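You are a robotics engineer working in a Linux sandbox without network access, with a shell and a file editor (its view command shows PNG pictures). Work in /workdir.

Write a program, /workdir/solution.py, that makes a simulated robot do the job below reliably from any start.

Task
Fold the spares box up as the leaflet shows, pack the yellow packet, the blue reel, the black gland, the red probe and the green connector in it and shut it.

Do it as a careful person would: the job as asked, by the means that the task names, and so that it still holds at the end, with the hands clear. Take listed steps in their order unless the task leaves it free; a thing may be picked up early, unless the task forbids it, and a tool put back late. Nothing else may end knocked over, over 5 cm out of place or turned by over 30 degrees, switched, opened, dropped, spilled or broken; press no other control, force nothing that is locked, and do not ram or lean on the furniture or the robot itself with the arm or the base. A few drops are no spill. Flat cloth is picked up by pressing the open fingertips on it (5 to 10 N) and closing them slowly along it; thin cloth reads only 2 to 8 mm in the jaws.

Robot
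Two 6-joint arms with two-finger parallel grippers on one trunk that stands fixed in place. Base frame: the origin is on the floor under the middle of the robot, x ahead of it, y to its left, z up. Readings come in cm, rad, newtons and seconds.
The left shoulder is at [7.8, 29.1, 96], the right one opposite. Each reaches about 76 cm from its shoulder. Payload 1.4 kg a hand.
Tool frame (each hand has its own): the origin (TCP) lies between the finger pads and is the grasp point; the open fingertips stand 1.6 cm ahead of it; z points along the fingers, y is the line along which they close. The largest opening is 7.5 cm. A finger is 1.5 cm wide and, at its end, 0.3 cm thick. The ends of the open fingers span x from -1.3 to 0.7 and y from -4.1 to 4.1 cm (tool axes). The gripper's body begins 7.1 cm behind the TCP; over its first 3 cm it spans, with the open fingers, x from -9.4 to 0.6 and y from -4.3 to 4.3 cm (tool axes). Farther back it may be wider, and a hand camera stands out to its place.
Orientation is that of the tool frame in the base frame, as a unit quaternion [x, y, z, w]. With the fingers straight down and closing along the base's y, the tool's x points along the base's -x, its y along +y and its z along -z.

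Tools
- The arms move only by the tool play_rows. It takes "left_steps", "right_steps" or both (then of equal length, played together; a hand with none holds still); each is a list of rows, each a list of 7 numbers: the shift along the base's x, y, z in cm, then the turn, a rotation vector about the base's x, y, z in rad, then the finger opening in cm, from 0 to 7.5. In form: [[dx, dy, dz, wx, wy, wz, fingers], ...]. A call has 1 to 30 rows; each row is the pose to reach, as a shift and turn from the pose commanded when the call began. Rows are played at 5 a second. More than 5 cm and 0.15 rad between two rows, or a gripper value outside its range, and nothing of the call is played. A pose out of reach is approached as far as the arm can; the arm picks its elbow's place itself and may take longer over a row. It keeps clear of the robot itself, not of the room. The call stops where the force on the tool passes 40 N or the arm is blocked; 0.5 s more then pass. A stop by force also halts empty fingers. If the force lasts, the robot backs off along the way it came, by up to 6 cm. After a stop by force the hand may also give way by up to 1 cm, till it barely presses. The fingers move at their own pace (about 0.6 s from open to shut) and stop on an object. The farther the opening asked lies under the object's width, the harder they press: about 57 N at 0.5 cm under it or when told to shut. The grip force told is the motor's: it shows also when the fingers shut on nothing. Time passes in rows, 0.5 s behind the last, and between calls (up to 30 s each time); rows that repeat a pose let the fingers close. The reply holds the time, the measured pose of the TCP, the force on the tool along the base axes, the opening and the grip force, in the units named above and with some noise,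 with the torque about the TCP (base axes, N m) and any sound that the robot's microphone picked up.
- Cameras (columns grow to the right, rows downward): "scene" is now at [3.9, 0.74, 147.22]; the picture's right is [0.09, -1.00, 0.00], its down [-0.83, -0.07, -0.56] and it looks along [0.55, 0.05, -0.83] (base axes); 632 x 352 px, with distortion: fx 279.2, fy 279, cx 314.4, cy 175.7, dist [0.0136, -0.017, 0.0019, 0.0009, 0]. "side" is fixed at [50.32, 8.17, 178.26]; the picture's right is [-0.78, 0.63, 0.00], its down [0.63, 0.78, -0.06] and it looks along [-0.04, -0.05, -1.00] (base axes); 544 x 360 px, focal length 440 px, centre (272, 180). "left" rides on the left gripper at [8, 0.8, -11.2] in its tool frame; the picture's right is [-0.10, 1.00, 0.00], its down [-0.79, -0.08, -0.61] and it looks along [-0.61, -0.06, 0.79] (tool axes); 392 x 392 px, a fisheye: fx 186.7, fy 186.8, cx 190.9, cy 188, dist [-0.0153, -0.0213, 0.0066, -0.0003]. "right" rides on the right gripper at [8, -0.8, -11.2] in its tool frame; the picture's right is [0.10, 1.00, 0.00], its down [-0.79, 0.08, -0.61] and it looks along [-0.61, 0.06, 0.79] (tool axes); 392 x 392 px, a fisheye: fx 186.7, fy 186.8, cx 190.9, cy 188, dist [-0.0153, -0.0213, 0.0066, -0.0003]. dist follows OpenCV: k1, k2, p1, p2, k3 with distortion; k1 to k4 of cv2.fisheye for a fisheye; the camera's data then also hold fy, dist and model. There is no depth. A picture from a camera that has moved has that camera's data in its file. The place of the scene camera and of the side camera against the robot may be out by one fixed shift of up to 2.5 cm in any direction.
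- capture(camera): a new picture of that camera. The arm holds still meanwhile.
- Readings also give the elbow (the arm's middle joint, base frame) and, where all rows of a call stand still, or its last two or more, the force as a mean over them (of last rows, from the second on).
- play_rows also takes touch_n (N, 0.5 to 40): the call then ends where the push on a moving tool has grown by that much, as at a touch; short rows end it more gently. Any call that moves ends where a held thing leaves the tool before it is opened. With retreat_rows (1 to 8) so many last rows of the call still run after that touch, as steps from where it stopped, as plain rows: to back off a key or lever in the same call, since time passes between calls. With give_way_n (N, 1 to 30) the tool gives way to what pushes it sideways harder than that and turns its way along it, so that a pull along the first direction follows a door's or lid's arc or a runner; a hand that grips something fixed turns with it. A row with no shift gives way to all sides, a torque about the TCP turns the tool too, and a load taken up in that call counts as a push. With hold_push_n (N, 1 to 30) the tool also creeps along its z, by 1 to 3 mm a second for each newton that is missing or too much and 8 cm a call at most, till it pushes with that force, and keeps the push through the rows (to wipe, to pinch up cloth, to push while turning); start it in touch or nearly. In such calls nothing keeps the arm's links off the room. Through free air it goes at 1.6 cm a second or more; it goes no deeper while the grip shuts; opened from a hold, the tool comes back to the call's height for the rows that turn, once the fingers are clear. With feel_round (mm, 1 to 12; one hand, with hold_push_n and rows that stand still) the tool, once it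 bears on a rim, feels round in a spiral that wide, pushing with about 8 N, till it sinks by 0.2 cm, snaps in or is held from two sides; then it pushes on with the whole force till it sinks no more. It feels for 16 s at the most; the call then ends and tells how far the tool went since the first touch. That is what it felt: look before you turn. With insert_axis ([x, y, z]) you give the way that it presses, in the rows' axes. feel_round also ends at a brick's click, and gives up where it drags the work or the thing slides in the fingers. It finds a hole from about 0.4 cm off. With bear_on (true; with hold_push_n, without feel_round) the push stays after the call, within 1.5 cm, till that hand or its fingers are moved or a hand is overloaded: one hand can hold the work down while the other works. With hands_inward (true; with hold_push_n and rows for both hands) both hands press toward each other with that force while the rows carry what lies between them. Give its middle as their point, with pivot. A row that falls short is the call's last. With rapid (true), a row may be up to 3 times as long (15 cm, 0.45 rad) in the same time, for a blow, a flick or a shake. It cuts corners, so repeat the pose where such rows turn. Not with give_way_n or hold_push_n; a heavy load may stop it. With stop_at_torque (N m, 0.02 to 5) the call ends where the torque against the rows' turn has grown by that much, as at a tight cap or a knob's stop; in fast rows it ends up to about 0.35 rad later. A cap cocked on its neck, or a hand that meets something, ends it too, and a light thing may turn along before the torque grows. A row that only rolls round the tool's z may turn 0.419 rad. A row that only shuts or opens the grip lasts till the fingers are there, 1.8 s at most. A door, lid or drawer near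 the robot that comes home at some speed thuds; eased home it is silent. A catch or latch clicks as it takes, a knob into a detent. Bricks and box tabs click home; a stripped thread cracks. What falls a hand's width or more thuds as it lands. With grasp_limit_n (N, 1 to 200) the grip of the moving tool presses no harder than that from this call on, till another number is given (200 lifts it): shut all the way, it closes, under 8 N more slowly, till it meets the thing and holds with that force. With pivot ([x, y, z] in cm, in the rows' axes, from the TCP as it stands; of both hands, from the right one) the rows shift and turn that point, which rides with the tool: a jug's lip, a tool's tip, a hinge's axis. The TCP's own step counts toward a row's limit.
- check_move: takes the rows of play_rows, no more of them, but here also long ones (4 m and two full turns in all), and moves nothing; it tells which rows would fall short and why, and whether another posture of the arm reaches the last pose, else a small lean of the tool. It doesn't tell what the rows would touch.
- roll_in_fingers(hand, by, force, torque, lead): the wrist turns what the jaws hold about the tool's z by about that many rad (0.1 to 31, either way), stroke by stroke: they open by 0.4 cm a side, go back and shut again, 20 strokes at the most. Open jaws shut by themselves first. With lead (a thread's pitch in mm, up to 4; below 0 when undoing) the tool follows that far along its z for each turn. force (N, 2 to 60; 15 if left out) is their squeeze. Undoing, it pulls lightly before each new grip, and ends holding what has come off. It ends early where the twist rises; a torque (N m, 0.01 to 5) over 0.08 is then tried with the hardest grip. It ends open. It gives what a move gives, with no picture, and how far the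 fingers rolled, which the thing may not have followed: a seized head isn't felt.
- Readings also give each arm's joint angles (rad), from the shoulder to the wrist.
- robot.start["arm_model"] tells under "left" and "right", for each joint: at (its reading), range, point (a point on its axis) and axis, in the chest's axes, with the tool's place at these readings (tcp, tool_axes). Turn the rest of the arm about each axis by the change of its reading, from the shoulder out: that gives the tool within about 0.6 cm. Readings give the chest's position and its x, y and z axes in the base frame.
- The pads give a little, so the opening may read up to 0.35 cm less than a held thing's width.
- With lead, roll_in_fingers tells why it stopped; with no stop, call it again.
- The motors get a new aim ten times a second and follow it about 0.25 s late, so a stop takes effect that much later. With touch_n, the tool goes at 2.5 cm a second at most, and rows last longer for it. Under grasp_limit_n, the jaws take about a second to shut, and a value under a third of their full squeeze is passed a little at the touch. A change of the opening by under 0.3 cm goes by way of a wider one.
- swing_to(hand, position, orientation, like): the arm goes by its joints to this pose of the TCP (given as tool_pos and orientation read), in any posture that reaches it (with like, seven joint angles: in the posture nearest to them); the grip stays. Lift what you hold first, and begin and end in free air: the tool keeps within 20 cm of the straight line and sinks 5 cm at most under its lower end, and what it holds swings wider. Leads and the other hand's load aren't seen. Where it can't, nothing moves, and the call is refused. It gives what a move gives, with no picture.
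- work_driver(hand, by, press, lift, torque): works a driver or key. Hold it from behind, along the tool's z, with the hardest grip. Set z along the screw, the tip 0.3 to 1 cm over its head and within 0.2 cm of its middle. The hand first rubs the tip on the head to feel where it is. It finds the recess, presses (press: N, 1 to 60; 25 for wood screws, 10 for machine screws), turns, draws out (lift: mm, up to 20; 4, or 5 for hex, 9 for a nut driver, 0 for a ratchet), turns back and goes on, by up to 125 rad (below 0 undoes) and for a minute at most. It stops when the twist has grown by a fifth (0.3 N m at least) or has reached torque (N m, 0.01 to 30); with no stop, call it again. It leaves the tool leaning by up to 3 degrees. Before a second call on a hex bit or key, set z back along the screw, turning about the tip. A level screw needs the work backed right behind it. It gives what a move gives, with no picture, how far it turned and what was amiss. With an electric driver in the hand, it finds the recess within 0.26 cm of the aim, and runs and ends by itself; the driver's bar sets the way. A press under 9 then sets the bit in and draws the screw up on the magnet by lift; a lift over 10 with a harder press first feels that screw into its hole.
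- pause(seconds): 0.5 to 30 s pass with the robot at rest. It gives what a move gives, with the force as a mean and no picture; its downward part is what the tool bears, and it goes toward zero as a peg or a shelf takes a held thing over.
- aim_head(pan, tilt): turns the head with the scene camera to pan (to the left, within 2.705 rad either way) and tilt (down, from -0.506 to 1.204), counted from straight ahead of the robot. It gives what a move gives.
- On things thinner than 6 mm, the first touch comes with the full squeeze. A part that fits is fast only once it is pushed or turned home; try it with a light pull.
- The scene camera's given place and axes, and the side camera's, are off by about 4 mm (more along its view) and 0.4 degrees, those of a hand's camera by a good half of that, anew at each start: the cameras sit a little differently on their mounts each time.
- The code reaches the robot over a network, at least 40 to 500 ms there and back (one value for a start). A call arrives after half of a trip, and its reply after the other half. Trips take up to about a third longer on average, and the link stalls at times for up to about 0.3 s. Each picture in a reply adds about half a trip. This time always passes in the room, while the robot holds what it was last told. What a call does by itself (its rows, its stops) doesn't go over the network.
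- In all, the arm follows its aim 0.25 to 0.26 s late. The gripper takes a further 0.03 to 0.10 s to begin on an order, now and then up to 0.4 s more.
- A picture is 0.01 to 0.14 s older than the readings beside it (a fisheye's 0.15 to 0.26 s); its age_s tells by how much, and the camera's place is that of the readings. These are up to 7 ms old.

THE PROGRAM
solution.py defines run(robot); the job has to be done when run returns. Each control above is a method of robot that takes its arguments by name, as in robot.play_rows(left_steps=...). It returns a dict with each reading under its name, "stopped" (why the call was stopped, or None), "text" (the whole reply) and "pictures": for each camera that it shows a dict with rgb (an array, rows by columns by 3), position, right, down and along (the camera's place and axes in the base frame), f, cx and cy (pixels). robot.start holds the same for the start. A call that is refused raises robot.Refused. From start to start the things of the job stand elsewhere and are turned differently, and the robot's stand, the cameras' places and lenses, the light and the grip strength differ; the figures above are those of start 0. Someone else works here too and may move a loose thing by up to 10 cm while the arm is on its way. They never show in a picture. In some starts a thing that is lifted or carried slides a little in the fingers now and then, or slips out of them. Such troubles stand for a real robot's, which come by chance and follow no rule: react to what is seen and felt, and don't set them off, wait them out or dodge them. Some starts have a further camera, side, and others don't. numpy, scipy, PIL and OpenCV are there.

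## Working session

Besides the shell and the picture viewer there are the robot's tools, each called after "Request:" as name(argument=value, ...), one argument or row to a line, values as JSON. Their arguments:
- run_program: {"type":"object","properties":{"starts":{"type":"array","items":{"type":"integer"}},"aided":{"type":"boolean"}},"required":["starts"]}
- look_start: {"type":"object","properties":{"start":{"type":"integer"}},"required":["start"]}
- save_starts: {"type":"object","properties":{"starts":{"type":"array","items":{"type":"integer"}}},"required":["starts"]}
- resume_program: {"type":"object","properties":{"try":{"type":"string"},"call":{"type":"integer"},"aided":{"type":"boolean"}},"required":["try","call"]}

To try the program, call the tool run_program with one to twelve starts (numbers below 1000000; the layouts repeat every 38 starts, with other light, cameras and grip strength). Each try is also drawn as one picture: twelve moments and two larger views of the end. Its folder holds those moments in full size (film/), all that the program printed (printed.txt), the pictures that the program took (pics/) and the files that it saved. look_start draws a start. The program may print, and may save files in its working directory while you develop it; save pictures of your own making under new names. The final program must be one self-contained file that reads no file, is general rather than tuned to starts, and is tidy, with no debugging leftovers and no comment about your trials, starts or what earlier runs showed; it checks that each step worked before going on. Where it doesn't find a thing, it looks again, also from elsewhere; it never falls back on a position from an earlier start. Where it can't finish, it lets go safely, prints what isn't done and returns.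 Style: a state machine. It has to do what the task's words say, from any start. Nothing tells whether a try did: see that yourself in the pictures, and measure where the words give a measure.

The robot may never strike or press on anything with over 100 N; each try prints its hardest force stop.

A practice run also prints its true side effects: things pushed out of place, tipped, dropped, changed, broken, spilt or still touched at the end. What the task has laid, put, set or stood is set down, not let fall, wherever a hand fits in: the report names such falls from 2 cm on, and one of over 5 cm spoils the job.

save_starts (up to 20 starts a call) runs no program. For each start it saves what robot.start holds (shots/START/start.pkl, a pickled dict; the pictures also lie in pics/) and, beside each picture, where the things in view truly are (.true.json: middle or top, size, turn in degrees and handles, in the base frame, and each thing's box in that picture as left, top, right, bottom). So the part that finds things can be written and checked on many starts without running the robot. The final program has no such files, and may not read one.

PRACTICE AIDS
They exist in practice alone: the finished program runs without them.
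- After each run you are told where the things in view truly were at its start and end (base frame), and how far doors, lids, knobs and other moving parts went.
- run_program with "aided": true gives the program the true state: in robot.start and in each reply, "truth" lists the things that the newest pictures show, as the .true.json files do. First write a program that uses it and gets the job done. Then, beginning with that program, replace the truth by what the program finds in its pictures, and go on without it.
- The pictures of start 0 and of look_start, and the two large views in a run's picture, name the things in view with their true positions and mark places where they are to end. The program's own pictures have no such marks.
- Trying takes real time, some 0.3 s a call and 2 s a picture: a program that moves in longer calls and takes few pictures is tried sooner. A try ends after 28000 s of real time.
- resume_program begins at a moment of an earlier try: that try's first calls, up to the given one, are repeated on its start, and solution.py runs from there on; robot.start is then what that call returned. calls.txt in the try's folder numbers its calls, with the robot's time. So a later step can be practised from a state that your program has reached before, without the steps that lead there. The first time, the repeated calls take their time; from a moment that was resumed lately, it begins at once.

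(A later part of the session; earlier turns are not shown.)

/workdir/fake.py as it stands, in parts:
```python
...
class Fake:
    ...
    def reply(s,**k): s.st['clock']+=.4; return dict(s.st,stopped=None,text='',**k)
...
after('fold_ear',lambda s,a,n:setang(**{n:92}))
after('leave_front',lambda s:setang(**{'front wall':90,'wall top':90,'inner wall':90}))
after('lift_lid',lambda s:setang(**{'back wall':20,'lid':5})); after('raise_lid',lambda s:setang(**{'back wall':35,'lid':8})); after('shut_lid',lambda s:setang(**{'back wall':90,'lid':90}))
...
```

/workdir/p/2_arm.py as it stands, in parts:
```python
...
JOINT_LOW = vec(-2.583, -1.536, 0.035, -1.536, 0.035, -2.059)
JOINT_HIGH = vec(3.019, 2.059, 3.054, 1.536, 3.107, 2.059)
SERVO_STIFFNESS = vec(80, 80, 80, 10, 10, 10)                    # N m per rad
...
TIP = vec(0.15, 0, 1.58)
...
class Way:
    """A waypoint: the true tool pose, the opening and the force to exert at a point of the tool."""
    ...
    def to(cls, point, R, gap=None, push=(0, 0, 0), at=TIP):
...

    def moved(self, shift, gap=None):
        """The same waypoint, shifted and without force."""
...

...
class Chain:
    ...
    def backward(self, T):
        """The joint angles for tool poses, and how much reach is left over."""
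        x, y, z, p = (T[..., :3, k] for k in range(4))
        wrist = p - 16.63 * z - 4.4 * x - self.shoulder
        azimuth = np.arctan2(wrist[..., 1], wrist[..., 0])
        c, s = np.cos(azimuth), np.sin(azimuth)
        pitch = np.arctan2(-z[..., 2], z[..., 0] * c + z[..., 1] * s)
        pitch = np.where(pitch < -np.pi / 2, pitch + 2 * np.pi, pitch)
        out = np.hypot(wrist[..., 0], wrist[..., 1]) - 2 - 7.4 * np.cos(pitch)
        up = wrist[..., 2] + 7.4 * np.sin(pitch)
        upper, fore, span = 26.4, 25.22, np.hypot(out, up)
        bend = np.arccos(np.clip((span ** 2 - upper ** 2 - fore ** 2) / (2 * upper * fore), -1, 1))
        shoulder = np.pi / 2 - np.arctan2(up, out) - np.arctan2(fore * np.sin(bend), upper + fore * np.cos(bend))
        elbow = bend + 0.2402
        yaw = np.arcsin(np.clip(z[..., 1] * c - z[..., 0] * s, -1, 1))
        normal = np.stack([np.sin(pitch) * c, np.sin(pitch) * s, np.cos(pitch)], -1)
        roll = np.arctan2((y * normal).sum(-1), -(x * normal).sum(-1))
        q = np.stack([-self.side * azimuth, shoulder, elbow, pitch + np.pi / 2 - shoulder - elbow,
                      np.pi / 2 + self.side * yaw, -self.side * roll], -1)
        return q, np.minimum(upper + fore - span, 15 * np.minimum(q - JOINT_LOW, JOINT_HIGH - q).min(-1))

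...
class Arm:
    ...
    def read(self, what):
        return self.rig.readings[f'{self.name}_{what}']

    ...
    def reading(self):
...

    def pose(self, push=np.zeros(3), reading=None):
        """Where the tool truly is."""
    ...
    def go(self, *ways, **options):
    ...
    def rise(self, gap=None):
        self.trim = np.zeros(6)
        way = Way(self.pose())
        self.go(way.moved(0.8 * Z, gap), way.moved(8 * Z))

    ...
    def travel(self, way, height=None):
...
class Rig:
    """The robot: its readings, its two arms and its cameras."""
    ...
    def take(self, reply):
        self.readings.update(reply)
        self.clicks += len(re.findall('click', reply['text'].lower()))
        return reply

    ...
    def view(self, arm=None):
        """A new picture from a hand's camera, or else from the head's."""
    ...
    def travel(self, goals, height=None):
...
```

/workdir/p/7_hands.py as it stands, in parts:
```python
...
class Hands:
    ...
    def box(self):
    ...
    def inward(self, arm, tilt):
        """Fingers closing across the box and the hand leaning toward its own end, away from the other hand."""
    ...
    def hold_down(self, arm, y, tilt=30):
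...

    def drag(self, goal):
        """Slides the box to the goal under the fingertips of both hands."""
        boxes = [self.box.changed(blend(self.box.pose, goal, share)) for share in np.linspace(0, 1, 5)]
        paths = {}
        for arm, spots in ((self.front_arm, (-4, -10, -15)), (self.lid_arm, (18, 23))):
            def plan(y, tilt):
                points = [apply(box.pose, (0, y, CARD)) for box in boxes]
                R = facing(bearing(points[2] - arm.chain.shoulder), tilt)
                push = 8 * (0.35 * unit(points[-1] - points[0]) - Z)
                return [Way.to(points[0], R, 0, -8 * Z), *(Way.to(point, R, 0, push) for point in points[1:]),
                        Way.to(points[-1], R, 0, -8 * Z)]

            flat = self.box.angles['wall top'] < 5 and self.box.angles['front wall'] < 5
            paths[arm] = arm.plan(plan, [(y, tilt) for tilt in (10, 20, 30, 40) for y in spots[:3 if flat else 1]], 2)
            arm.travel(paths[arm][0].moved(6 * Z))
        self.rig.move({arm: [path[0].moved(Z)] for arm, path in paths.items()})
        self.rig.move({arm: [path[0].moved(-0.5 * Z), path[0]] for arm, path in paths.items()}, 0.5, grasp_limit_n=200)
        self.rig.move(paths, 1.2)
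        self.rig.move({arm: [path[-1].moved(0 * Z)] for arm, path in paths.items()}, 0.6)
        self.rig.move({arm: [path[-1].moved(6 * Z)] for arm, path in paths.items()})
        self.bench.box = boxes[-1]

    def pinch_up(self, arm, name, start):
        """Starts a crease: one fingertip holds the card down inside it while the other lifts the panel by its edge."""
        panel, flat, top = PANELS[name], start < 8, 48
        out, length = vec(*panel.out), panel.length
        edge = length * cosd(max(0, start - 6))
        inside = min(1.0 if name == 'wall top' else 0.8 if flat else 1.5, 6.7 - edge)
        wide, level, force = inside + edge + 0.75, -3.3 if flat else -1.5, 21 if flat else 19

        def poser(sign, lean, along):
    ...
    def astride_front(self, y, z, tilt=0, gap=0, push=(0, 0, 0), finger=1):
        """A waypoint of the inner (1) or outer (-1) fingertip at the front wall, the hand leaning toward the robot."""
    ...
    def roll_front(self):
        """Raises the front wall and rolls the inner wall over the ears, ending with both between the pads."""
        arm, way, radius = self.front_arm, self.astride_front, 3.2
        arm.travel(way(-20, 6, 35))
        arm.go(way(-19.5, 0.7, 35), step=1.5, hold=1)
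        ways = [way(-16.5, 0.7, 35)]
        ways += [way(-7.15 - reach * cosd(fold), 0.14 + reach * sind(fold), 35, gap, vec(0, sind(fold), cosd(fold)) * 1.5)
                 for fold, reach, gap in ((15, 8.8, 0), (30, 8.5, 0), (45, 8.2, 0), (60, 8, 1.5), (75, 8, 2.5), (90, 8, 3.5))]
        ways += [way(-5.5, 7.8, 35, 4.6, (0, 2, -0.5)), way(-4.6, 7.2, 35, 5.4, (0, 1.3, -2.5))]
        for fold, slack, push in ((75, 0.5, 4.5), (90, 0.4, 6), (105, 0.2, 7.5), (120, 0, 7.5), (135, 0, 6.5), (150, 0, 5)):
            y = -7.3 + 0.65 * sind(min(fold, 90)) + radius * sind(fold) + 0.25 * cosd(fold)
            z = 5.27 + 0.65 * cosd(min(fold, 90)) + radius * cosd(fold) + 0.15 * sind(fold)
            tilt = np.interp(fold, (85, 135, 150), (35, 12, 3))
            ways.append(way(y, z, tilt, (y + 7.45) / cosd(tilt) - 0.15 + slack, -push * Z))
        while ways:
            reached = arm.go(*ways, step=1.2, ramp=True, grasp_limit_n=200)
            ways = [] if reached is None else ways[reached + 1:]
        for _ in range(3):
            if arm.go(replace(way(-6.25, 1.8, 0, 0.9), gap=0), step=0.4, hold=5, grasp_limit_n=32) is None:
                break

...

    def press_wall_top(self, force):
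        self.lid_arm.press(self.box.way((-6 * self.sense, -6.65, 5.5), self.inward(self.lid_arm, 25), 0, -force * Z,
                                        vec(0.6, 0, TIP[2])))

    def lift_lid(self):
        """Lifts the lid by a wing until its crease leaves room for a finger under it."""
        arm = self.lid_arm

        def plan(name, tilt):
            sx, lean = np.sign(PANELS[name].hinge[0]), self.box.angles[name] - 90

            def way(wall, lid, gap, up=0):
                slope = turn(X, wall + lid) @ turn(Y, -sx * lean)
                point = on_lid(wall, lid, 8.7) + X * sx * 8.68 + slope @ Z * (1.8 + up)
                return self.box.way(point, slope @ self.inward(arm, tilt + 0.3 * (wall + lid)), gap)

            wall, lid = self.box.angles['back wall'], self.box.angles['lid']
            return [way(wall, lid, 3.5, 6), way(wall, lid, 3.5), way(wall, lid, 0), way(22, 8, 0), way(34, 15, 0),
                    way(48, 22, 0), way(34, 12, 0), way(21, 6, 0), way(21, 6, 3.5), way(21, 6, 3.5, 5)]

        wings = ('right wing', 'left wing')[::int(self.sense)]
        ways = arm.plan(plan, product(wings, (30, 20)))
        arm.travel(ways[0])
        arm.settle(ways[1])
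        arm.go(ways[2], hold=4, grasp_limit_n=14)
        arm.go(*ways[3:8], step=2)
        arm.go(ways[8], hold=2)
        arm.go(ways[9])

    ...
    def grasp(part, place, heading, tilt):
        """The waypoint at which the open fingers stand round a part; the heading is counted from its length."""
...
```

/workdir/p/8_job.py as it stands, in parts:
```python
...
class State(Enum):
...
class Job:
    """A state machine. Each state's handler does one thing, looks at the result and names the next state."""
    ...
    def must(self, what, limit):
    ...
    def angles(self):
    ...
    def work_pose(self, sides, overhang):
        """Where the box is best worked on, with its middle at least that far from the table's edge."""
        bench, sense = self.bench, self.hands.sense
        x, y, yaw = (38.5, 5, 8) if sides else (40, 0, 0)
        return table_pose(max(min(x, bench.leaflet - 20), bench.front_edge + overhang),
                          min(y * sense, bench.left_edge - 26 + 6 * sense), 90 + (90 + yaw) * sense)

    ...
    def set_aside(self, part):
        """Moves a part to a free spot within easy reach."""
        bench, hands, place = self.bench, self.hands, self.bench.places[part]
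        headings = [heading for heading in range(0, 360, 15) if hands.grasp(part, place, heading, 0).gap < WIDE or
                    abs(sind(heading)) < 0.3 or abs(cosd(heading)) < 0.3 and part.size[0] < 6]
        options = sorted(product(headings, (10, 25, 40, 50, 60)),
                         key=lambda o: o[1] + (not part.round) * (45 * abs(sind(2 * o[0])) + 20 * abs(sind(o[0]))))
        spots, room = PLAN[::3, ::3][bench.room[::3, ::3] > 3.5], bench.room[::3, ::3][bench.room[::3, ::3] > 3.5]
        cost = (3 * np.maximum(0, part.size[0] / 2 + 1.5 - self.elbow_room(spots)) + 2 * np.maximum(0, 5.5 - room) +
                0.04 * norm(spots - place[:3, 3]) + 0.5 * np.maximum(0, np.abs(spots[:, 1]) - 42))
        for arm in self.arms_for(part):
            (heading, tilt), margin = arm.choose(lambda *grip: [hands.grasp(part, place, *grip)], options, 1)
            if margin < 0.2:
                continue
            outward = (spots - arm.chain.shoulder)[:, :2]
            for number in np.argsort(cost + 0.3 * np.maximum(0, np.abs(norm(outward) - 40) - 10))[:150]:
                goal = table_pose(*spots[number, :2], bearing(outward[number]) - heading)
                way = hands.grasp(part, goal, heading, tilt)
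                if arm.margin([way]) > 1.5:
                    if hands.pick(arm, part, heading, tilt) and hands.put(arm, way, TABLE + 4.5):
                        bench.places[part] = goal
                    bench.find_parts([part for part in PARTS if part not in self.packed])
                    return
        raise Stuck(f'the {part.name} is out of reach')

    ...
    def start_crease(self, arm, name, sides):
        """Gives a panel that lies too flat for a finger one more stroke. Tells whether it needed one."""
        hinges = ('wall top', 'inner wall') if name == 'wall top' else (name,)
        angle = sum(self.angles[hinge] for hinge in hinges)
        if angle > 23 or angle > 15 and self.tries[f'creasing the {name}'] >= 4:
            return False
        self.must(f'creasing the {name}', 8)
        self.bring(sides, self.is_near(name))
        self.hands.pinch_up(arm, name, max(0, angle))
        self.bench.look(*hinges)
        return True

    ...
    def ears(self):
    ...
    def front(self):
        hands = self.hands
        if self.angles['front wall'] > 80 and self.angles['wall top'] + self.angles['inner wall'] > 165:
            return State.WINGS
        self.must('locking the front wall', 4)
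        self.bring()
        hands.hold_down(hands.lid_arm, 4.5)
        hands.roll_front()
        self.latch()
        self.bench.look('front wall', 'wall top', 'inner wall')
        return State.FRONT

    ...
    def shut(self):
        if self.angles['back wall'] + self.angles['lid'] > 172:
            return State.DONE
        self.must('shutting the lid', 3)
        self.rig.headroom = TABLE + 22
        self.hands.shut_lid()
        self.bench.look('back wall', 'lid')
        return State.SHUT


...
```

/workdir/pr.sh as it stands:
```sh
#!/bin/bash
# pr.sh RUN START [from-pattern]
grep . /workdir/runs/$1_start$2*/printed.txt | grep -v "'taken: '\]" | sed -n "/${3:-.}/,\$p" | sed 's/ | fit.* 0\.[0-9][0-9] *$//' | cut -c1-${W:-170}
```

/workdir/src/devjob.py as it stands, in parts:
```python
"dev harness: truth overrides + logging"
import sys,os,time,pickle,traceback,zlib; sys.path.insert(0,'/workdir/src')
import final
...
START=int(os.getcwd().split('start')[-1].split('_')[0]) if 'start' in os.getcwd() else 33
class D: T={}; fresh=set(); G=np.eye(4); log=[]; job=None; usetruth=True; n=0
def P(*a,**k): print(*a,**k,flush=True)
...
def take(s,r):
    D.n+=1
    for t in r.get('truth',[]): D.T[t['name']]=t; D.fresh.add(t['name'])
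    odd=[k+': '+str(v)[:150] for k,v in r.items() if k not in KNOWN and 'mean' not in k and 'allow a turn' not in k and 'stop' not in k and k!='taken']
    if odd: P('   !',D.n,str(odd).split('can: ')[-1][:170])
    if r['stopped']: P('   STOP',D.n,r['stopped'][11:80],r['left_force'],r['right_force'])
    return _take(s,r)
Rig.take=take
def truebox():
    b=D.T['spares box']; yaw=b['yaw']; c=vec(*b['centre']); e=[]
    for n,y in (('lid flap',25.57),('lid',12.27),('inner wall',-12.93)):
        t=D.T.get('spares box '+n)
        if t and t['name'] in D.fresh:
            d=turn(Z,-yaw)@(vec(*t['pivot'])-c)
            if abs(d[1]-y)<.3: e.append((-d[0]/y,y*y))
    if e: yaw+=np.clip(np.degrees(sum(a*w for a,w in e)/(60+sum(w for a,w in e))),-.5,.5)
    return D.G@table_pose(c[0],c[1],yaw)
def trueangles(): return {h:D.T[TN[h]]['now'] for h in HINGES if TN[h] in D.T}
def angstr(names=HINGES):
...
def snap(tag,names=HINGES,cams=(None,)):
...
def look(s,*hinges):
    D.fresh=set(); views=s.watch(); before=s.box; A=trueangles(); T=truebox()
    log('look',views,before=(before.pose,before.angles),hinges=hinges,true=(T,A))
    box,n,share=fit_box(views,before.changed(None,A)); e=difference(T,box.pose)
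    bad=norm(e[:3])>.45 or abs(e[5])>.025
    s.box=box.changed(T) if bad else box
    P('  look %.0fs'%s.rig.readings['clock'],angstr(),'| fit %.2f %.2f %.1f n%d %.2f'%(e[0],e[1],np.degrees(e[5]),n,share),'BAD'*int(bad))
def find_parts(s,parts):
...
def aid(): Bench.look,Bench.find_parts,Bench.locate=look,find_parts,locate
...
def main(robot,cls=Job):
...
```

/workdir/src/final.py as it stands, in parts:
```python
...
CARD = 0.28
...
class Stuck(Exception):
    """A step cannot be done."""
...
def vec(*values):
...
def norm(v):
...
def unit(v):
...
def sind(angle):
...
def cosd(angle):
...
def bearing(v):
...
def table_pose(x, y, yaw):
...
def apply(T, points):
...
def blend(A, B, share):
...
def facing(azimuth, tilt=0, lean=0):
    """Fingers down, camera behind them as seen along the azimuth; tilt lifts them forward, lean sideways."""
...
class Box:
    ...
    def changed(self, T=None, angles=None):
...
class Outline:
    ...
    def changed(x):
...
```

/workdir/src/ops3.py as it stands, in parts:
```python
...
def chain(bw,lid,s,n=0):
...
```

```bash
cd /workdir; sed -i 's/grep \. /grep -h . /; s/_start$2\*/_start$2/' pr.sh; for s in 1 14; do echo "== $s"; W=130 ./pr.sh 056 $s | sed '/roll_front/,$d' | grep -v '^   ->\|^put' | sed 's/WT=[0-9]* IW=[0-9]* //'; done
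```

```text
== 1
cal True Counter({'left': 12, 'right': 12, None: 3}) rms 0.33 [array([0.2]), array([2.4])]
table front 30.5 left 37.5 leaflet 72.5 G [0.6 1. ] t=194
set_aside blue reel
pick left blue reel 0 10
set_aside black gland
pick left black gland 180 10
set_aside red probe
pick right red probe 0 10
drag 
  look 300s  @43.4,4.2,173 t0
drag 
  look 323s  @40.9,4.1,176 t0
drag 
  look 344s  @40.5,4.2,178 t0
pinch_up left wall top 0
   <left (1, 0, 4) 2.6>
  look 371s  @40.5,4.4,178 t0
drag 
  look 393s  @40.3,4.4,178 t0
drag 
  look 415s  @40.2,4.4,179 t0
drag 
  look 436s  @40.0,4.4,179 t0
pinch_up left wall top 0.2
   <left (1, 0, 4) 2.6>
  look 465s  @40.0,4.5,179 t0
drag 
  look 486s  @39.9,4.4,180 t0
drag 
  look 507s  @39.7,4.4,180 t0
drag 
  look 529s  @39.6,4.4,181 t0
pinch_up left wall top 0.2
   <left (1, 0, 4) 2.5>
  look 556s  @39.6,4.5,180 t0
drag 
  look 578s  @39.4,4.4,181 t0
drag 
  look 599s  @39.3,4.4,181 t0
drag 
  look 620s  @39.2,4.4,182 t0
pinch_up left wall top 0.1
   <left (1, 0, 4) 2.4>
  look 649s WT=2 @39.3,4.5,182 t0
drag 
  look 671s WT=2 @39.1,4.4,182 t0
drag 
  look 692s WT=2 @39.0,4.3,182 t0
drag 
  look 714s WT=2 @38.9,4.3,183 t0
pinch_up left wall top 3.0
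   <left (1, 0, 4) 2.3>
  look 742s WT=14 @38.9,4.2,183 t0
drag 
  look 764s WT=14 @38.8,4.2,183 t0
drag 
  look 786s WT=14 @38.8,4.2,183 t0
drag 
  look 807s WT=14 @38.8,4.2,183 t0
pinch_up left wall top 12.6
   <left (1, 0, 4) 2.2>
  look 831s @38.8,4.0,183 t0
drag 
  look 853s @38.8,4.0,183 t0
drag 
  look 874s @38.7,4.0,184 t0
pinch_up left left side 0.2
   <left (1, 10, 4) 1.2>
  look 902s @38.6,3.9,184 t0
pinch_up left left side 0.1
   <left (1, 10, 4) 1.3>
  look 931s @38.7,3.9,184 t0
pinch_up left left side 0.6
   <left (1, 10, 4) 1.2>
  look 960s LS=4? @38.8,3.9,184 t0
pinch_up left left side 4.0
   <left (1, 10, 4) 1.1>
  look 988s LS=3? @38.9,3.9,184 t0
pinch_up left left side 3.1
   <left (1, 10, 4) 1.0>
  look 1016s LS=3? @38.9,3.9,184 t0
pinch_up left left side 3.2
   <left (1, 10, 4) 1.0>
  look 1044s LS=23? @39.0,3.9,184 t0
pinch_up left right side 0.1
   <left (-1, -20, 0) 3.1>
  look 1072s LS=23? RS=2? @38.8,3.9,184 t0
pinch_up left right side 2.4
   <left (-1, -20, 0) 3.2>
  look 1097s LS=23? RS=24? @38.7,4.0,184 t0
push_over left left side 153 18 16 8
   <left (0, 18, 120) 1.9>
     peak LS=147 LFE=-26 LBE=-26 RS=24? @38.7,4.0,184 t0 gap 0.00 f20 [4.8, -0.4, 12.0] [0.6, -0.5, 21.4]
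  look 1146s LS=87? LFE=-11 LBE=-11? RS=24? @38.7,4.0,184 t0
push_over right right side 153 18 16 8
   <right (0, 18, -90) 2.2>
     peak LS=87 LFE=-11 LBE=-11? RS=151 RFE=-39 RBE=-39 @38.7,4.0,184 t0 gap 0.00 f20 [-0.2, -0.6, 20.6] [-3.7, -1.0, 1
  look 1189s LS=87? LFE=-11 LBE=-11? RS=89? RFE=-18 RBE=-18 @38.7,4.0,184 t0
drag 
  look 1211s LS=87? LFE=-11 LBE=-11? RS=89 RFE=-18 RBE=-18? @39.0,0.8,182 t0
fold_ear right left back ear
   <right (30, -3, 90, 0) 2.6>
fold_ear right right back ear
   <right (30, 20, 0, 0) 1.3>
  look 1264s LS=87? LFE=-11 LBE=94? RS=89 RFE=-18 RBE=94? @39.2,0.9,182 t0
fold_ear left left front ear
   <left (30, 5, 90, 8) 2.2>
fold_ear left right front ear
   <left (30, 12, 0, 8) 1.9>
  look 1324s LS=86? LFE=94 LBE=94? RS=84 RFE=93 RBE=94? @39.2,0.9,182 t0
== 14
cal True Counter({'left': 12, 'right': 11, None: 3}) rms 0.32 [array([0.2]), array([1.4])]
table front 29.5 left 42.0 leaflet 74.0 G [-0.4  0.1] t=202
drag 
  look 238s  @43.5,3.9,163 t0 | fit -1.68 1.16 16.0 n95 0.15 BAD
drag 
  look 262s  @42.5,4.6,170 t0 | fit -0.91 0.49 11.6 n88 0.14 BAD
drag 
  look 286s  @41.9,4.9,173 t0
pinch_up left wall top 0
   <left (1, 0, 2) 2.7>
  look 315s WT=14 @41.9,4.9,173 t0
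drag 
  look 338s WT=14 @41.4,4.9,176 t0
drag 
  look 362s WT=14 @40.8,4.9,178 t0
drag 
  look 386s WT=14 @40.5,5.0,179 t0
pinch_up left wall top 13.3
   <left (1, 0, 2) 2.2>
  look 416s @40.6,4.6,179 t0
drag 
  look 439s @40.4,4.7,180 t0
drag 
  look 463s @40.2,4.7,181 t0
drag 
  look 486s @40.1,4.7,181 t0
pinch_up left wall top 22.2
   <left (1, 0, 4) 2.6>
  look 511s @40.2,4.4,184 t0
drag 
  look 535s @39.9,4.6,184 t0
pinch_up left left side 0.2
   <left (-1, 20, 4) 1.0>
   STOP 262 row 9 (left hand): the arm was blocked (hand on something outside); t [-0.2, 0.1, 0.7] [-0.2, -0.2, 0.4]
recover
  look 578s LS=18 @39.7,5.2,185 t0
pinch_up left left side 18.4
   <left (1, 0, 4) 2.3>
  look 602s LS=33? @38.8,5.0,185 t0
pinch_up left right side 0.4
   <left (-1, -20, 0) 3.9>
  look 630s LS=33? RS=23? @38.8,5.0,185 t0
pinch_up left right side 22.7
   <left (-1, -20, 0) 3.4>
  look 654s LS=33? RS=48? @39.1,5.3,185 t0
push_over left left side 153 18 16 8
   <left (0, 18, 120) 2.8>
     peak LS=147 LFE=-25 LBE=-26 RS=48? @39.1,5.3,185 t0 gap 0.00 f0 [4.1, 0.2, 12.3] [0.5, -0.2, 21.4]
  look 703s LS=87? LFE=-11 LBE=-11? RS=48? @39.1,5.3,185 t0
push_over right right side 153 18 16 8
   <right (0, 18, -60) 1.8>
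     peak LS=87 LFE=-11 LBE=-11? RS=150 RFE=-35 RBE=-36 @39.1,5.3,185 t0 gap 0.03 f0 [0.4, -1.0, 20.9] [-2.8, -0.7, 14.
  look 747s LS=87? LFE=-11 LBE=-11? RS=89? RFE=-16 RBE=-17 @39.1,5.3,185 t0
drag 
  look 771s LS=87? LFE=-11 LBE=-11? RS=89 RFE=-16 RBE=-17? @40.0,1.8,183 t0
fold_ear right left back ear
   <right (30, -3, 90, 0) 2.1>
fold_ear right right back ear
   <right (30, 20, 0, 0) 1.3>
  look 824s LS=87? LFE=-11 LBE=95? RS=88 RFE=-16 RBE=95? @40.2,1.9,184 t0
drag 
  look 848s LS=87? LFE=-11 LBE=95? RS=88 RFE=-16 RBE=95? @40.3,0.9,182 t0
fold_ear left left front ear
   <left (30, 5, 90, 8) 1.7>
fold_ear left right front ear
   <left (30, 12, 0, 8) 1.6>
  look 911s LS=88? LFE=-4 LBE=94? RS=80? RFE=-17 RBE=95 @38.7,1.0,191 t0
drag 
  look 935s LS=87? LFE=-4 LBE=94? RS=80? RFE=-17 RBE=95 @39.0,0.5,188 t0
drag 
  look 959s LS=87? LFE=-4 LBE=94? RS=80? RFE=-17 RBE=95 @39.2,0.3,187 t0
drag 
  look 983s LS=87? LFE=-4 LBE=94? RS=80? RFE=-17 RBE=95 @39.3,0.2,186 t0
fold_ear left left front ear
   <left (30, 20, 0, 8) 2.0>
fold_ear left right front ear
   <left (30, 12, 0, 8) 0.9>
  look 1041s LS=88? LFE=-4 LBE=94? RS=79? RFE=-17 RBE=95 @37.8,0.1,195 t0
drag 
  look 1065s LS=87? LFE=-4 LBE=94? RS=79? RFE=-17 RBE=95 @38.6,0.0,191 t0
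drag 
  look 1089s LS=87? LFE=-4 LBE=94? RS=79? RFE=-17 RBE=95 @39.1,-0.1,189 t0
drag 
  look 1113s LS=87? LFE=-4 LBE=94? RS=79? RFE=-17 RBE=95 @39.1,-0.1,188 t0
fold_ear left left front ear
   <left (30, 20, 0, 8) 2.1>
fold_ear left right front ear
   <left (30, 12, 0, 0) 0.4>
  look 1169s LS=88? LFE=-4 LBE=94? RS=79? RFE=-17 RBE=95 @37.5,-0.3,196 t0
drag 
  look 1193s LS=87? LFE=-4 LBE=94? RS=79? RFE=-17 RBE=95 @38.5,-0.3,192 t0
drag 
  look 1216s LS=87? LFE=-4 LBE=94? RS=79? RFE=-17 RBE=95 @38.9,-0.2,189 t0
drag 
  look 1240s LS=87? LFE=-4 LBE=94? RS=79? RFE=-17 RBE=95 @39.2,-0.2,188 t0
fold_ear left left front ear
   <left (30, 20, 0, 8) 2.1>
fold_ear left right front ear
   <left (30, 12, 0, 0) 0.4>
  look 1297s LS=88? LFE=-4 LBE=94? RS=79? RFE=-17 RBE=94 @37.6,-0.4,197 t0
STUCK folding in the front ears failed
END sim 1297 real 915 cpu 93 
```

```bash
cd /workdir; for s in 8 15 20; do echo "== $s"; W=130 ./pr.sh 056 $s | sed '/roll_front/,$d' | grep -A2 'pinch_up\|^cal\|set_aside\|STOP\|!' | grep -v '^--\|^   ->\|^put\|^pick' | sed 's/look [0-9]*s//; s/ t0//; s/pinch_up//' | tr '\n' ' ' | sed 's/  */ /g' ; echo; done; head -c 600 runs/056_start15/calls.txt; ./pr.sh 056 15 | grep -n 'heard' 
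```

```text
== 8
cal True Counter({'left': 11, 'right': 11, None: 3}) rms 0.34 [array([0.7]), array([2.7])] table front 21.0 left 47.0 leaflet 57.5 G [0.6 0.6] t=181 set_aside red probe set_aside green connector left wall top 0 <left (1, 0, 4) 2.0> @38.4,4.8,183 left wall top 2.6 <left (1, 0, 4) 2.1> WT=15 @38.1,4.4,184 left wall top 15.4 <left (1, -10, 0) 3.7> WT=21 IW=5 @38.0,4.0,184 left left side 0.1 <left (1, 10, 4) 1.3> WT=21 IW=5 LS=9? @38.0,3.9,184 left left side 9.3 <left (1, 0, 4) 2.2> WT=21 IW=5 LS=22? @37.4,3.7,185 left left side 22.5 <left (1, 0, 4) 2.8> WT=21 IW=5 LS=35? @36.7,3.5,185 left right side 0.1 <left (-1, -10, -4) 2.2> WT=21 IW=5 LS=35? @36.5,3.4,185 left right side 0.8 <left (-1, -10, -4) 2.3> WT=20 IW=5 LS=35? RS=21? @36.4,3.4,185 left right side 21.0 <left (-1, -20, 0) 4.0> WT=20 IW=5 LS=35? RS=42? @36.9,3.6,185 
== 15
cal True Counter({'left': 12, 'right': 11, None: 3}) rms 0.37 [array([1.4]), array([1.9])] table front 25.5 left 36.0 leaflet 70.5 G [ 0.2 -0.8] t=194 set_aside yellow packet set_aside blue reel ! 114 row 20 (row 20: the arm would meet the robot's body; short by 0.5 cm and 0.0 rad)"] ! 116 row 1 (row 1: the arm would meet the robot's body; short by 2.7 cm and 0.0 rad)"] ! 117 row 1 (row 1: the arm would meet the robot's body; short by 2.5 cm and 0.017 rad)"] ! 121 row 1 (row 1: the arm would meet the robot's body; short by 1.0 cm and 0.0 rad)"] set_aside blue reel ! 128 row 20 (row 20: the arm would meet the robot's body; short by 0.4 cm and 0.0 rad)"] ! 130 row 1 (row 1: the arm would meet the robot's body; short by 2.7 cm and 0.0 rad)"] ! 131 row 1 (row 1: the arm would meet the robot's body; short by 2.3 cm and 0.017 rad)"] ! 135 row 1 (row 1: the arm would meet the robot's body; short by 1.0 cm and 0.0 rad)"] set_aside blue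 reel ! 142 row 20 (row 20: the arm would meet the robot's body; short by 0.4 cm and 0.0 rad)"] ! 144 row 1 (row 1: the arm would meet the robot's body; short by 2.8 cm and 0.0 rad)"] ! 145 row 1 (row 1: the arm would meet the robot's body; short by 2.5 cm and 0.017 rad)"] ! 149 row 1 (row 1: the arm would meet the robot's body; short by 0.8 cm and 0.0 rad)"] set_aside black gland right wall top 0 <right (-1, -20, 0) 2.8> WT=13 @38.4,-4.3,346 right wall top 12.0 <right (-1, -20, 0) 3.5> WT=20 IW=5 @38.3,-3.7,348 right right side 0.2 <right (-1, 10, -4) 0.8> WT=20 IW=5 @38.5,-3.8,348 right right side 0.5 <right (-1, 10, -4) 0.6> WT=20 IW=5 RS=3? @38.8,-3.8,349 right right side 3.0 <right (-1, 10, -4) 0.4> WT=20 IW=5 RS=18? @38.7,-3.7,349 right right side 17.7 <right (-1, 10, -4) 1.5> WT=20 IW=5 RS=31? @38.2,-3.3,348 right left side 0.1 <right (1, -20, 0) 3.9> STOP 357 row 9 (right hand): the held thing left the tool; the commanded pose [0.2, -0.4, 0.0] [0.8, 0.9, -1.4] WT=20 IW=5 LS=22 RS=31 @38.1,-3.7,349 right left side 22.4 <right (1, -20, 0) 3.3> WT=20 IW=5 LS=42? RS=30? @38.6,-3.8,349 STOP 390 row 28 (right hand): the arm was blocked; the commanded pose is now t [0.0, -0.4, 0.4] [1.5, 0.1, -0.4] recover WT=20 IW=5 LS=42? RS=74 @34.3,-2.7,339 
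== 20
cal True Counter({'left': 12, 'right': 11, None: 3}) rms 0.34 [array([0.3]), array([1.5])] table front 25.5 left 32.0 leaflet 64.5 G [0.6 0.2] t=236 set_aside blue reel set_aside black gland left wall top 0 <left (1, -10, 0) 3.4> STOP 169 row 9 (left hand): the held thing left the tool; the commanded pose i [1.5, -0.9, -1.3] [0.4, 0.4, -0.8] WT=14 @39.1,4.1,184 left wall top 12.8 <left (1, -10, 0) 3.5> WT=15 IW=8 @39.0,3.7,184 left left side 0.2 <left (1, 10, 4) 1.1> WT=15 IW=8 LS=15? @39.1,3.7,184 left left side 14.6 <left (1, 10, 4) 2.2> WT=15 IW=8 LS=30? @38.5,3.4,185 left right side 0.1 <left (-1, -20, 0) 4.1> WT=15 IW=8 LS=30? RS=18? @38.9,3.4,185 left right side 18.2 <left (-1, -20, 0) 3.1> STOP 242 row 4 (left hand): the force on the tool passed its limit at 40 N (th [-0.3, 0.7, 1.0] [0.5, -0.6, 0.0] recover WT=15 IW=8 LS=30? RS=20 @39.3,3.4,185 left right side 19.7 <left (-1, -20, 0) 2.7> WT=15 IW=8 LS=30? RS=39? @39.8,3.5,184 
1 1.3 s aim_head
2 2.4 s play_rows
3 3.3 s swing_to
4 4.4 s play_rows
5 5.3 s swing_to
6 8.1 s play_rows
7 8.3 s capture
8 11.6 s play_rows
9 12.7 s play_rows
10 12.9 s capture
11 16.8 s play_rows
12 17.9 s play_rows
13 18.1 s capture
14 22.8 s play_rows
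15 23.9 s play_rows
16 24.1 s capture
17 29.8 s play_rows
18 31.0 s play_rows
19 31.2 s capture
20 36.8 s play_rows
21 37.9 s play_rows
22 38.1 s capture
23 42.1 s play_rows
24 43.3 s play_rows
25 43.5 s capture
26 46.2 s play_rows
27 47.3 s play_rows
28 47.5 s capture
29 52.0 s play_rows
30 53.1 s play_rows
31 53.3 s capture
32 57.1 s play_ro129:   ! 661 ['heard: thud, thud']
```

View /workdir/runs/056_start33/film.png

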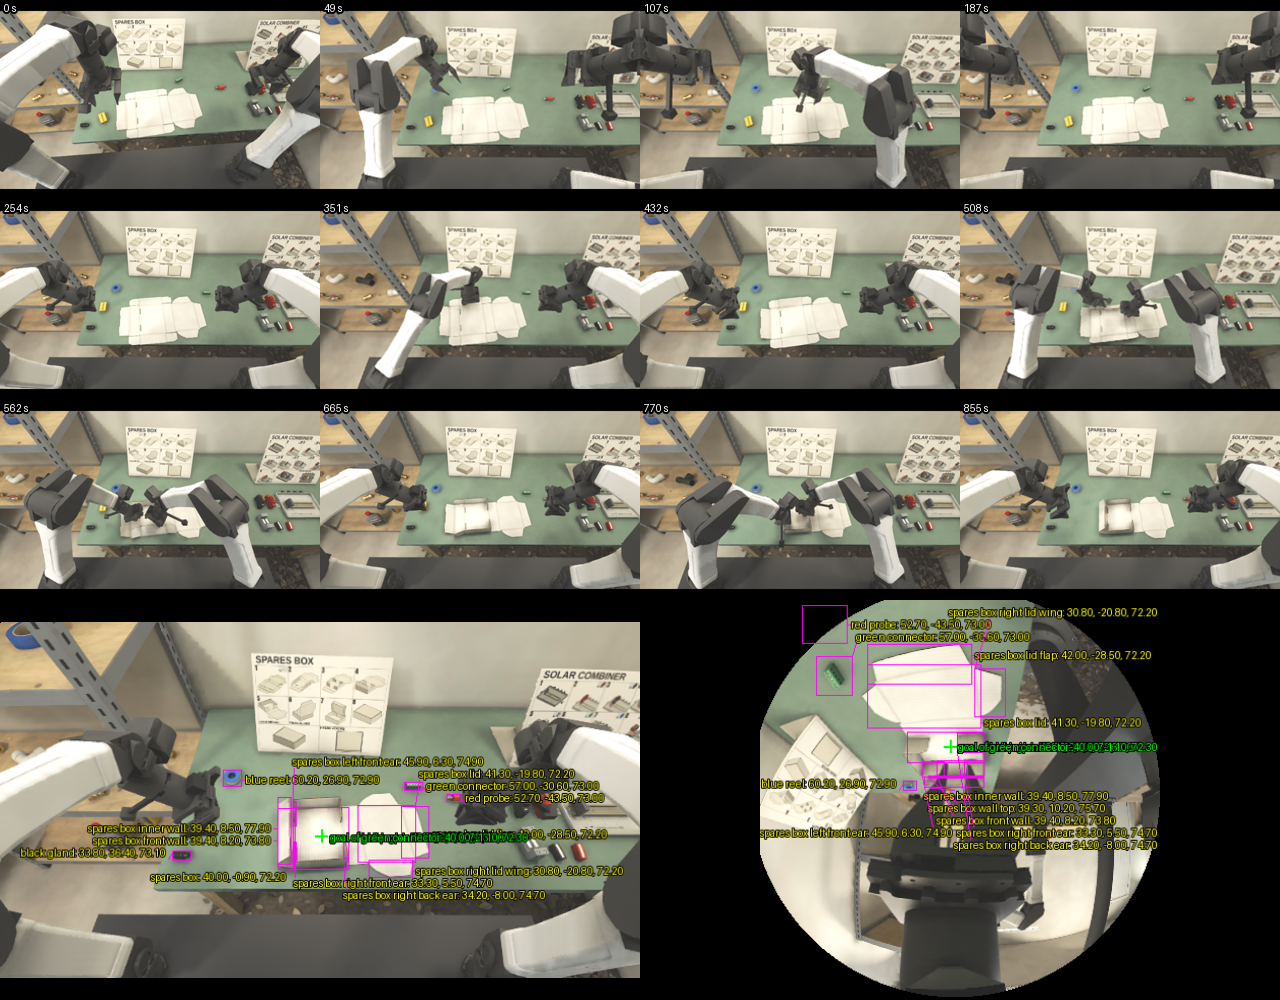

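```bash
cd /workdir; ./pr.sh 056 15 | sed -n 3,32p; sed -n 108,125p runs/056_start15/calls.txt | tr '\n' ';'; grep -n "check_move" -r src/*.py | head; ./pr.sh 056 15 push_over | head -8
```

```text
set_aside yellow packet
pick left yellow packet 180 10
   -> True
put left  76.5
   -> True
set_aside blue reel
pick right blue reel 90 40
   ! 114 row 20 (row 20: the arm would meet the robot's body; short by 0.5 cm and 0.0 rad)"]
   ! 116 row 1 (row 1: the arm would meet the robot's body; short by 2.7 cm and 0.0 rad)"]
   ! 117 row 1 (row 1: the arm would meet the robot's body; short by 2.5 cm and 0.017 rad)"]
   ! 121 row 1 (row 1: the arm would meet the robot's body; short by 1.0 cm and 0.0 rad)"]
   -> False
set_aside blue reel
pick right blue reel 90 40
   ! 128 row 20 (row 20: the arm would meet the robot's body; short by 0.4 cm and 0.0 rad)"]
   ! 130 row 1 (row 1: the arm would meet the robot's body; short by 2.7 cm and 0.0 rad)"]
   ! 131 row 1 (row 1: the arm would meet the robot's body; short by 2.3 cm and 0.017 rad)"]
   ! 135 row 1 (row 1: the arm would meet the robot's body; short by 1.0 cm and 0.0 rad)"]
   -> False
set_aside blue reel
pick right blue reel 90 40
   ! 142 row 20 (row 20: the arm would meet the robot's body; short by 0.4 cm and 0.0 rad)"]
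   ! 144 row 1 (row 1: the arm would meet the robot's body; short by 2.8 cm and 0.0 rad)"]
   ! 145 row 1 (row 1: the arm would meet the robot's body; short by 2.5 cm and 0.017 rad)"]
   ! 149 row 1 (row 1: the arm would meet the robot's body; short by 0.8 cm and 0.0 rad)"]
   -> False
set_aside black gland
pick left black gland 0 10
   -> True
put left  76.5
108 224.5 s play_rows;109 226.2 s play_rows;110 227.7 s play_rows;111 229.4 s play_rows;112 233.1 s play_rows;113 233.3 s capture;114 238.6 s play_rows;115 238.8 s capture;116 239.9 s play_rows;117 240.9 s play_rows;118 242.1 s play_rows;119 243.2 s play_rows;120 244.4 s play_rows;121 245.3 s play_rows;122 249.7 s play_rows;123 251.0 s play_rows;124 252.9 s play_rows;125 253.9 s swing_to;src/ops2.py:20:    r=arm.rig.r.check_move(**{arm.name+'_steps':rows}); bad=[str(v) for k,v in r.items() if 'short' in k]
push_over right right side 153 18 16 8
   <right (0, 18, -120) 2.8>
   STOP 390 row 28 (right hand): the arm was blocked; the commanded pose is now t [0.0, -0.4, 0.4] [1.5, 0.1, -0.4]
recover
  look 773s WT=20 IW=5 LS=42? RS=74 @34.3,-2.7,339 t0
drag 
  look 795s WT=20 IW=5 LS=41? RS=74? @36.0,-3.7,343 t0
drag 
```

```bash
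cd /workdir
python3 - <<'E'
def sub(f,a,b):
    s=open(f).read(); assert s.count(a)==1,(f,a,s.count(a)); open(f,'w').write(s.replace(a,b))
sub('p/2_arm.py',"JOINT_HIGH = vec(3.019,","JOINT_HIGH = vec(1.2,")
sub('p/2_arm.py',"""        return q, np.minimum(upper + fore - span, 15 * np.minimum(q - JOINT_LOW, JOINT_HIGH - q).min(-1))""",
"""        from_trunk = np.hypot(np.maximum(0, (out + 2) * c - 9), np.maximum(0, up + 8)) - 4.5
        return q, np.min([upper + fore - span, from_trunk, 15 * np.minimum(q - JOINT_LOW, JOINT_HIGH - q).min(-1)], 0)""")
sub('p/2_arm.py',"""        self.go(way.moved(0.8 * Z, gap), way.moved(8 * Z))""","""        self.go(way.moved(0.8 * Z, gap), way.moved(4 * Z - 4 * way.pose[:3, 2]))""")
sub('p/2_arm.py',"""len(re.findall('click', reply['text'].lower()))""","""reply.get('heard', '').count('click')""")
s=open('p/7_hands.py').read()
a=s.index("    def drag("); b=s.index("    def pinch_up(")
s=s[:a]+'''    def drag(self, goal):
        """Slides the box to the goal under the fingertips of both hands."""
        boxes = [self.box.changed(blend(self.box.pose, goal, share)) for share in np.linspace(0, 1, 5)]
        flat, paths = self.box.angles['wall top'] < 5 and self.box.angles['front wall'] < 5, {}
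        for arm, spots in ((self.front_arm, (-15, -10, -4) if flat else (-10, -4) if self.box.angles['front wall'] < 5 and
                            max(self.box.angles.values()) < 60 else (-3,)), (self.lid_arm, (22, 17))):
            def plan(y, tilt):
                points = [apply(box.pose, (0, y, CARD)) for box in boxes]
                R = facing(bearing(points[2] - arm.chain.shoulder), tilt)
                push = 8 * (0.55 * unit(points[-1] - points[0]) - Z)
                return [Way.to(points[0], R, 0, -8 * Z), *(Way.to(point, R, 0, push) for point in points[1:])]

            paths[arm] = arm.plan(plan, [(y, tilt) for tilt in (10, 20, 30, 40) for y in spots], 2)
            arm.travel(paths[arm][0].moved(6 * Z))
        self.rig.move({arm: [path[0].moved(Z)] for arm, path in paths.items()})
        self.rig.move({arm: [path[0].moved(-0.5 * Z), path[0]] for arm, path in paths.items()}, 0.5, grasp_limit_n=200)
        self.rig.move(paths, 1.2, hold=1)
        ends = {arm: path[-1] for arm, path in paths.items()}
        for _ in range(3):
            lags = {arm: (path[-1].point - apply(arm.pose(path[-1].push), TIP)) * (1, 1, 0) for arm, path in paths.items()}
            if max(map(norm, lags.values())) < 0.3:
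                break
            ends = {arm: replace(end, pose=pose(None, np.clip(lags[arm], -1, 1)) @ end.pose) for arm, end in ends.items()}
            self.rig.move({arm: [end] for arm, end in ends.items()}, 0.6, hold=1)
        self.rig.move({arm: [Way(arm.pose()).moved(Z * z) for z in (0, 0.6, 1.5, 6)] for arm in paths})
        self.bench.box = boxes[-1]

'''+s[b:]
a=s.index("        for fold, slack, push in ((75"); b=s.index("    def press_wall_top(")
s=s[:a]+'''        for fold, radius, slack, push, tilt in ((75, 3.2, 0.5, 4.5, 35), (90, 3.2, 0.4, 6, 33), (105, 3.4, 0.2, 7, 26),
                                                (120, 3.7, 0, 7, 17), (135, 4, 0, 5.5, 7), (150, 4.3, 0, 3.5, -2)):
            y = -7.3 + 0.65 * sind(min(fold, 90)) + radius * sind(fold) + 0.25 * cosd(fold)
            z = 5.27 + 0.65 * cosd(min(fold, 90)) + radius * cosd(fold) + 0.15 * sind(fold)
            ways.append(way(y, z, tilt, (y + 7.45) / cosd(tilt) - 0.15 + slack, -push * Z))
        while ways:
            reached = arm.go(*ways, step=1.2, ramp=True, grasp_limit_n=200)
            ways = [] if reached is None else ways[reached + 1:]

    def squeeze_front(self, tilt, gap, force, z=1.15):
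        """Squeezes the inner wall's foot toward the front wall, from about that opening."""
        way = replace(self.astride_front(-7.15 + gap - 3.5 * sind(tilt) * 0.5, z, tilt, gap), gap=0)
        for _ in range(3):
            if self.front_arm.go(way, step=0.4, hold=5, grasp_limit_n=force) is None:
                break

    def leave_front(self):
        for z in (2, 2, 2.5, 9):
            self.front_arm.go(self.astride_front(-3.5, z, 0, 6.5), step=2)

'''+s[b:]
s=s.replace("arm, way, radius = self.front_arm, self.astride_front, 3.2","arm, way = self.front_arm, self.astride_front")
open('p/7_hands.py','w').write(s)
sub('p/8_job.py',"if angle > 23 or angle > 15 and self.tries[f'creasing the {name}'] >= 4:","if angle > (15 if name == 'wall top' or self.tries[f'creasing the {name}'] >= 4 else 20):")
sub('p/8_job.py',"self.must(f'creasing the {name}', 8)","self.must(f'creasing the {name}', 10)")
sub('p/8_job.py',"max(min(x, bench.leaflet - 20), bench.front_edge + overhang)","max(min(x, bench.leaflet - (20 if sides else 17.5)), bench.front_edge + overhang)")
sub('p/8_job.py',"""            outward = (spots - arm.chain.shoulder)[:, :2]
            for number in np.argsort(cost + 0.3 * np.maximum(0, np.abs(norm(outward) - 40) - 10))[:150]:
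                goal = table_pose(*spots[number, :2], bearing(outward[number]) - heading)
                way = hands.grasp(part, goal, heading, tilt)
""","""            outward = (spots - arm.chain.shoulder)[:, :2]
            for number in np.argsort(cost + 0.3 * np.maximum(0, np.abs(norm(outward) - 38) - 12) + 0.4 * np.maximum(0, -arm.side * spots[:, 1]))[:500]:
                goal = table_pose(*spots[number, :2], bearing(outward[number]) - heading)
                way = hands.grasp(part, goal, heading, tilt)
""")
sub('src/devjob.py',"def truebox():","""_move=Rig.move
def move(s,paths,*a,**k):
    err=None; D.moving=True
    try: return _move(s,paths,*a,**k)
    finally:
        fr=sys._getframe(1); names=[]
        while fr and len(names)<5: names.append(fr.f_code.co_name); fr=fr.f_back
        R=s.readings
        with open('trace.pkl','ab') as f: pickle.dump(dict(n=D.n,t=R['clock'],who=names,box=D.job.bench.box and D.job.bench.box.pose,k=k,text=R['text'][:0],stop=R['stopped'],
          arms={x.name:dict(goal=(paths[x][-1].pose,paths[x][-1].gap,paths[x][-1].push,paths[x][-1].at) if x in paths else None,pose=x.pose(paths[x][-1].push if x in paths else np.zeros(3)),cmd=x.command,read=x.reading(),gap=x.gap,ff=x.read('finger_force'),force=x.read('force'),q=x.read('joint angles')) for x in s.arms}),f)
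Rig.move=move
def truebox():""")
sub('src/devjob.py',"P('   !',D.n,str(odd).split('can: ')[-1][:170])","P('   !',D.n,str(odd).split('can: ')[-1].replace('the arm would meet','meets').replace('(1 is at the shoulder)','')[:110])")
sub('src/devjob.py',"    bad=norm(e[:3])>.45 or abs(e[5])>.025\n","    bad=norm(e[:3])>.45 or abs(e[5])>.025\n    if D.T['spares box']['tilt']>8: raise Stuck('box tipped '+angstr())\n")
E
cat > solution.py <<'E'
import sys; sys.path.insert(0,'/workdir/src')
from devjob import *
aid()
class J(Job):
    GOAL={'left wing':78,'right wing':78,'flap':78}
    TOP={'left wing':172,'right wing':172,'flap':174} if START%2 else {'left wing':155,'right wing':155,'flap':156}
    latched=False
    def front(s):
        if s.tries['locking the front wall']: return State.WINGS
        return Job.front(s)
    def latch(s):
        h=s.hands; a=h.front_arm; N=('front wall','wall top','inner wall','left front ear','right front ear'); way=h.astride_front
        def ok(tag):
            snap(tag,N); A=trueangles(); return A['wall top']>80 and A['wall top']+A['inner wall']>174
        def tilted():
            h.squeeze_front(-8,1.6,45)
            if ok('tilt-8'): return True
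            h.squeeze_front(0,1,45); return ok('tilt0')
        def straight():
            h.squeeze_front(0,1.4,200); return ok('full')
        def rock():
            for t in (-10,6,-10,0):
                h.squeeze_front(t,1.1,40)
            return ok('rock')
        def light():
            h.squeeze_front(0,1,13); return ok('light')
        def slide():
            a.go(replace(way(-6.25,.9,0,.9,(0,0,-20)),gap=0),step=.5,hold=3); r=ok('slide')
            a.go(replace(way(-6.25,1.1,0,.9,(0,0,-3)),gap=0),step=.8); return r
        def press():
            h.lid_arm.rise(); h.press_wall_top(14); done=ok('press14'); s.rig.view(a)
            if not done: h.lid_arm.go(h.box.way((-6*h.sense,-6.65,5.4),h.inward(h.lid_arm,25),0,-26*Z,vec(.6,0,1.58)),step=.4,hold=2); done=ok('press26')
            if not done: h.squeeze_front(0,1,50); done=ok('press+sq')
            if not done: h.squeeze_front(0,1,7); done=ok('press+7')
            h.lid_arm.rise(); h.hold_down(h.lid_arm,4.5); return done
        ok('rolled')
        for f in ((tilted,straight) if START%2 else (straight,tilted))+(rock,light,slide,press):
            if f(): s.latched=True; break
        s.rig.view(a)
        if h.lid_arm.adrift: h.lid_arm.rise(); h.hold_down(h.lid_arm,4.5)
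        h.leave_front(); ok('left'); h.lid_arm.rise()
    def shut(s):
        if s.angles['front wall']<80: return State.DONE
        s.tries['shutting the lid']+=s.tries['shutting the lid']>0; return Job.shut(s)
_pause=Rig.pause
def pause(s,t):
    if t==10: snap('shut',cams=(None,s.left,s.right))
    _pause(s,t)
    if t==4: snap('peak',('left wing','right wing','flap'))
Rig.pause=pause
def run(robot): main(robot,J)
E
./build.sh; for s in 33 15; do python3 fake.py $s 2>&1 | grep -v '^$' | grep -v '^     ' | cut -c1-100 | tr '\n' ';' > /tmp/f$s.txt & done; wait; cat /tmp/f33.txt; echo; echo; cat /tmp/f15.txt | cut -c1-600; tail -c 300 /tmp/f15.txt
```

```text
24.5 36.5 70.0;set_aside yellow packet;pick left yellow packet 0 10;   -> True;put left  76.5;   -> True;    at [50.  29.5 72.4];set_aside green connector;pick right green connector 90 25;   -> True;put right  76.5;   -> True;    at [ 56.1 -30.5  72.4];drag ;pinch_up left wall top 0;   <left (1, -10, 0) 3.2>;pinch_up left wall top 15;   <left (1, -10, 0) 3.2>;pinch_up left left side 0;   <left (1, 10, 4) 2.3>;pinch_up left left side 15;   <left (1, 0, 4) 3.0>;pinch_up left right side 0;   <left (-1, -10, -4) 2.4>;pinch_up left right side 15;   <left (-1, -20, 0) 3.4>;push_over left left side 153 18 16 8;   <left (0, 18, 150) 1.6>;push_over right right side 153 18 16 8;   <right (0, 18, -90) 1.7>;drag ;fold_ear right left back ear;   <right (30, 12, 0, 0) 1.5>;fold_ear right right back ear;   <right (30, 20, 0, 0) 1.7>;fold_ear left left front ear;   <left (30, 12, 0, 0) 1.5>;fold_ear left right front ear;   <left (30, 20, 0, 0) 1.7>;roll_front;pinch_up right left wing 0;   <right (1, 0, 0) 4.2>;pinch_up right left wing 15;   <right (1, 0, 0) 4.2>;pinch_up right right wing 0;   <right (-1, 20, 0) 2.0>;pinch_up right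 right wing 15;   <right (-1, 20, 0) 2.0>;pinch_up right flap 0;   <right (-1, 0, 0) 4.2>;pinch_up right flap 15;   <right (-1, 0, 0) 4.2>;push_over right left wing 172 16 9.5 4;   <right (0, 18, -120) 1.8>;push_over right right wing 172 16 9.5 4;   <right (10, 18, 90) 2.8>;push_over right flap 174 20 9.5 4;   <right (25, 0, 90) 5.6>;lift_lid;raise_lid;pick left yellow packet 0 18;   -> True;put left  79.5;   -> True;    at [43.7  2.4 72.7];pick left blue reel 0 18;   -> True;put left  79.5;   -> True;    at [43.  -3.1 72.7];pick left black gland 0 18;   -> True;put left  79.5;   -> True;    at [36.1 -3.9 72.7];pick right red probe 0 18;   -> True;put right  89.9;   -> True;    at [36.4  2.9 72.7];pick right green connector 0 18;   -> True;put right  89.9;   -> True;    at [36.3 -0.4 72.7];shut_lid;END sim 1128 real 26 cpu 26 ;

25.5 35.5 68.0;set_aside yellow packet;pick left yellow packet 180 10;   -> True;put left  76.5;   -> True;    at [56.  31.  72.4];set_aside blue reel;pick left blue reel 0 10;   -> True;put left  76.5;   -> True;    at [57.5 29.5 72.4];set_aside black gland;pick left black gland 0 10;   -> True;put left  76.5;   -> True;    at [57.5 29.5 72.4];drag ;pinch_up right wall top 0;   <right (-1, -10, 0) 3.2>;pinch_up right wall top 15;   <right (-1, -10, 0) 3.2>;pinch_up right right side 0;   <right (-1, 10, -4) 2.3>;pinch_up right right side 15;   <right (-1, 0, -4) 3.0>;pinch_up right left side 0
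t black gland 0 18;   -> True;put left  89.9;   -> True;    at [36.1  3.9 72.7];pick right red probe 0 18;   -> True;put right  79.5;   -> True;    at [36.4 -2.9 72.7];pick right green connector 0 18;   -> True;put right  79.5;   -> True;    at [36.3  0.4 72.7];shut_lid;END sim 1133 real 24 cpu 25 ;
```

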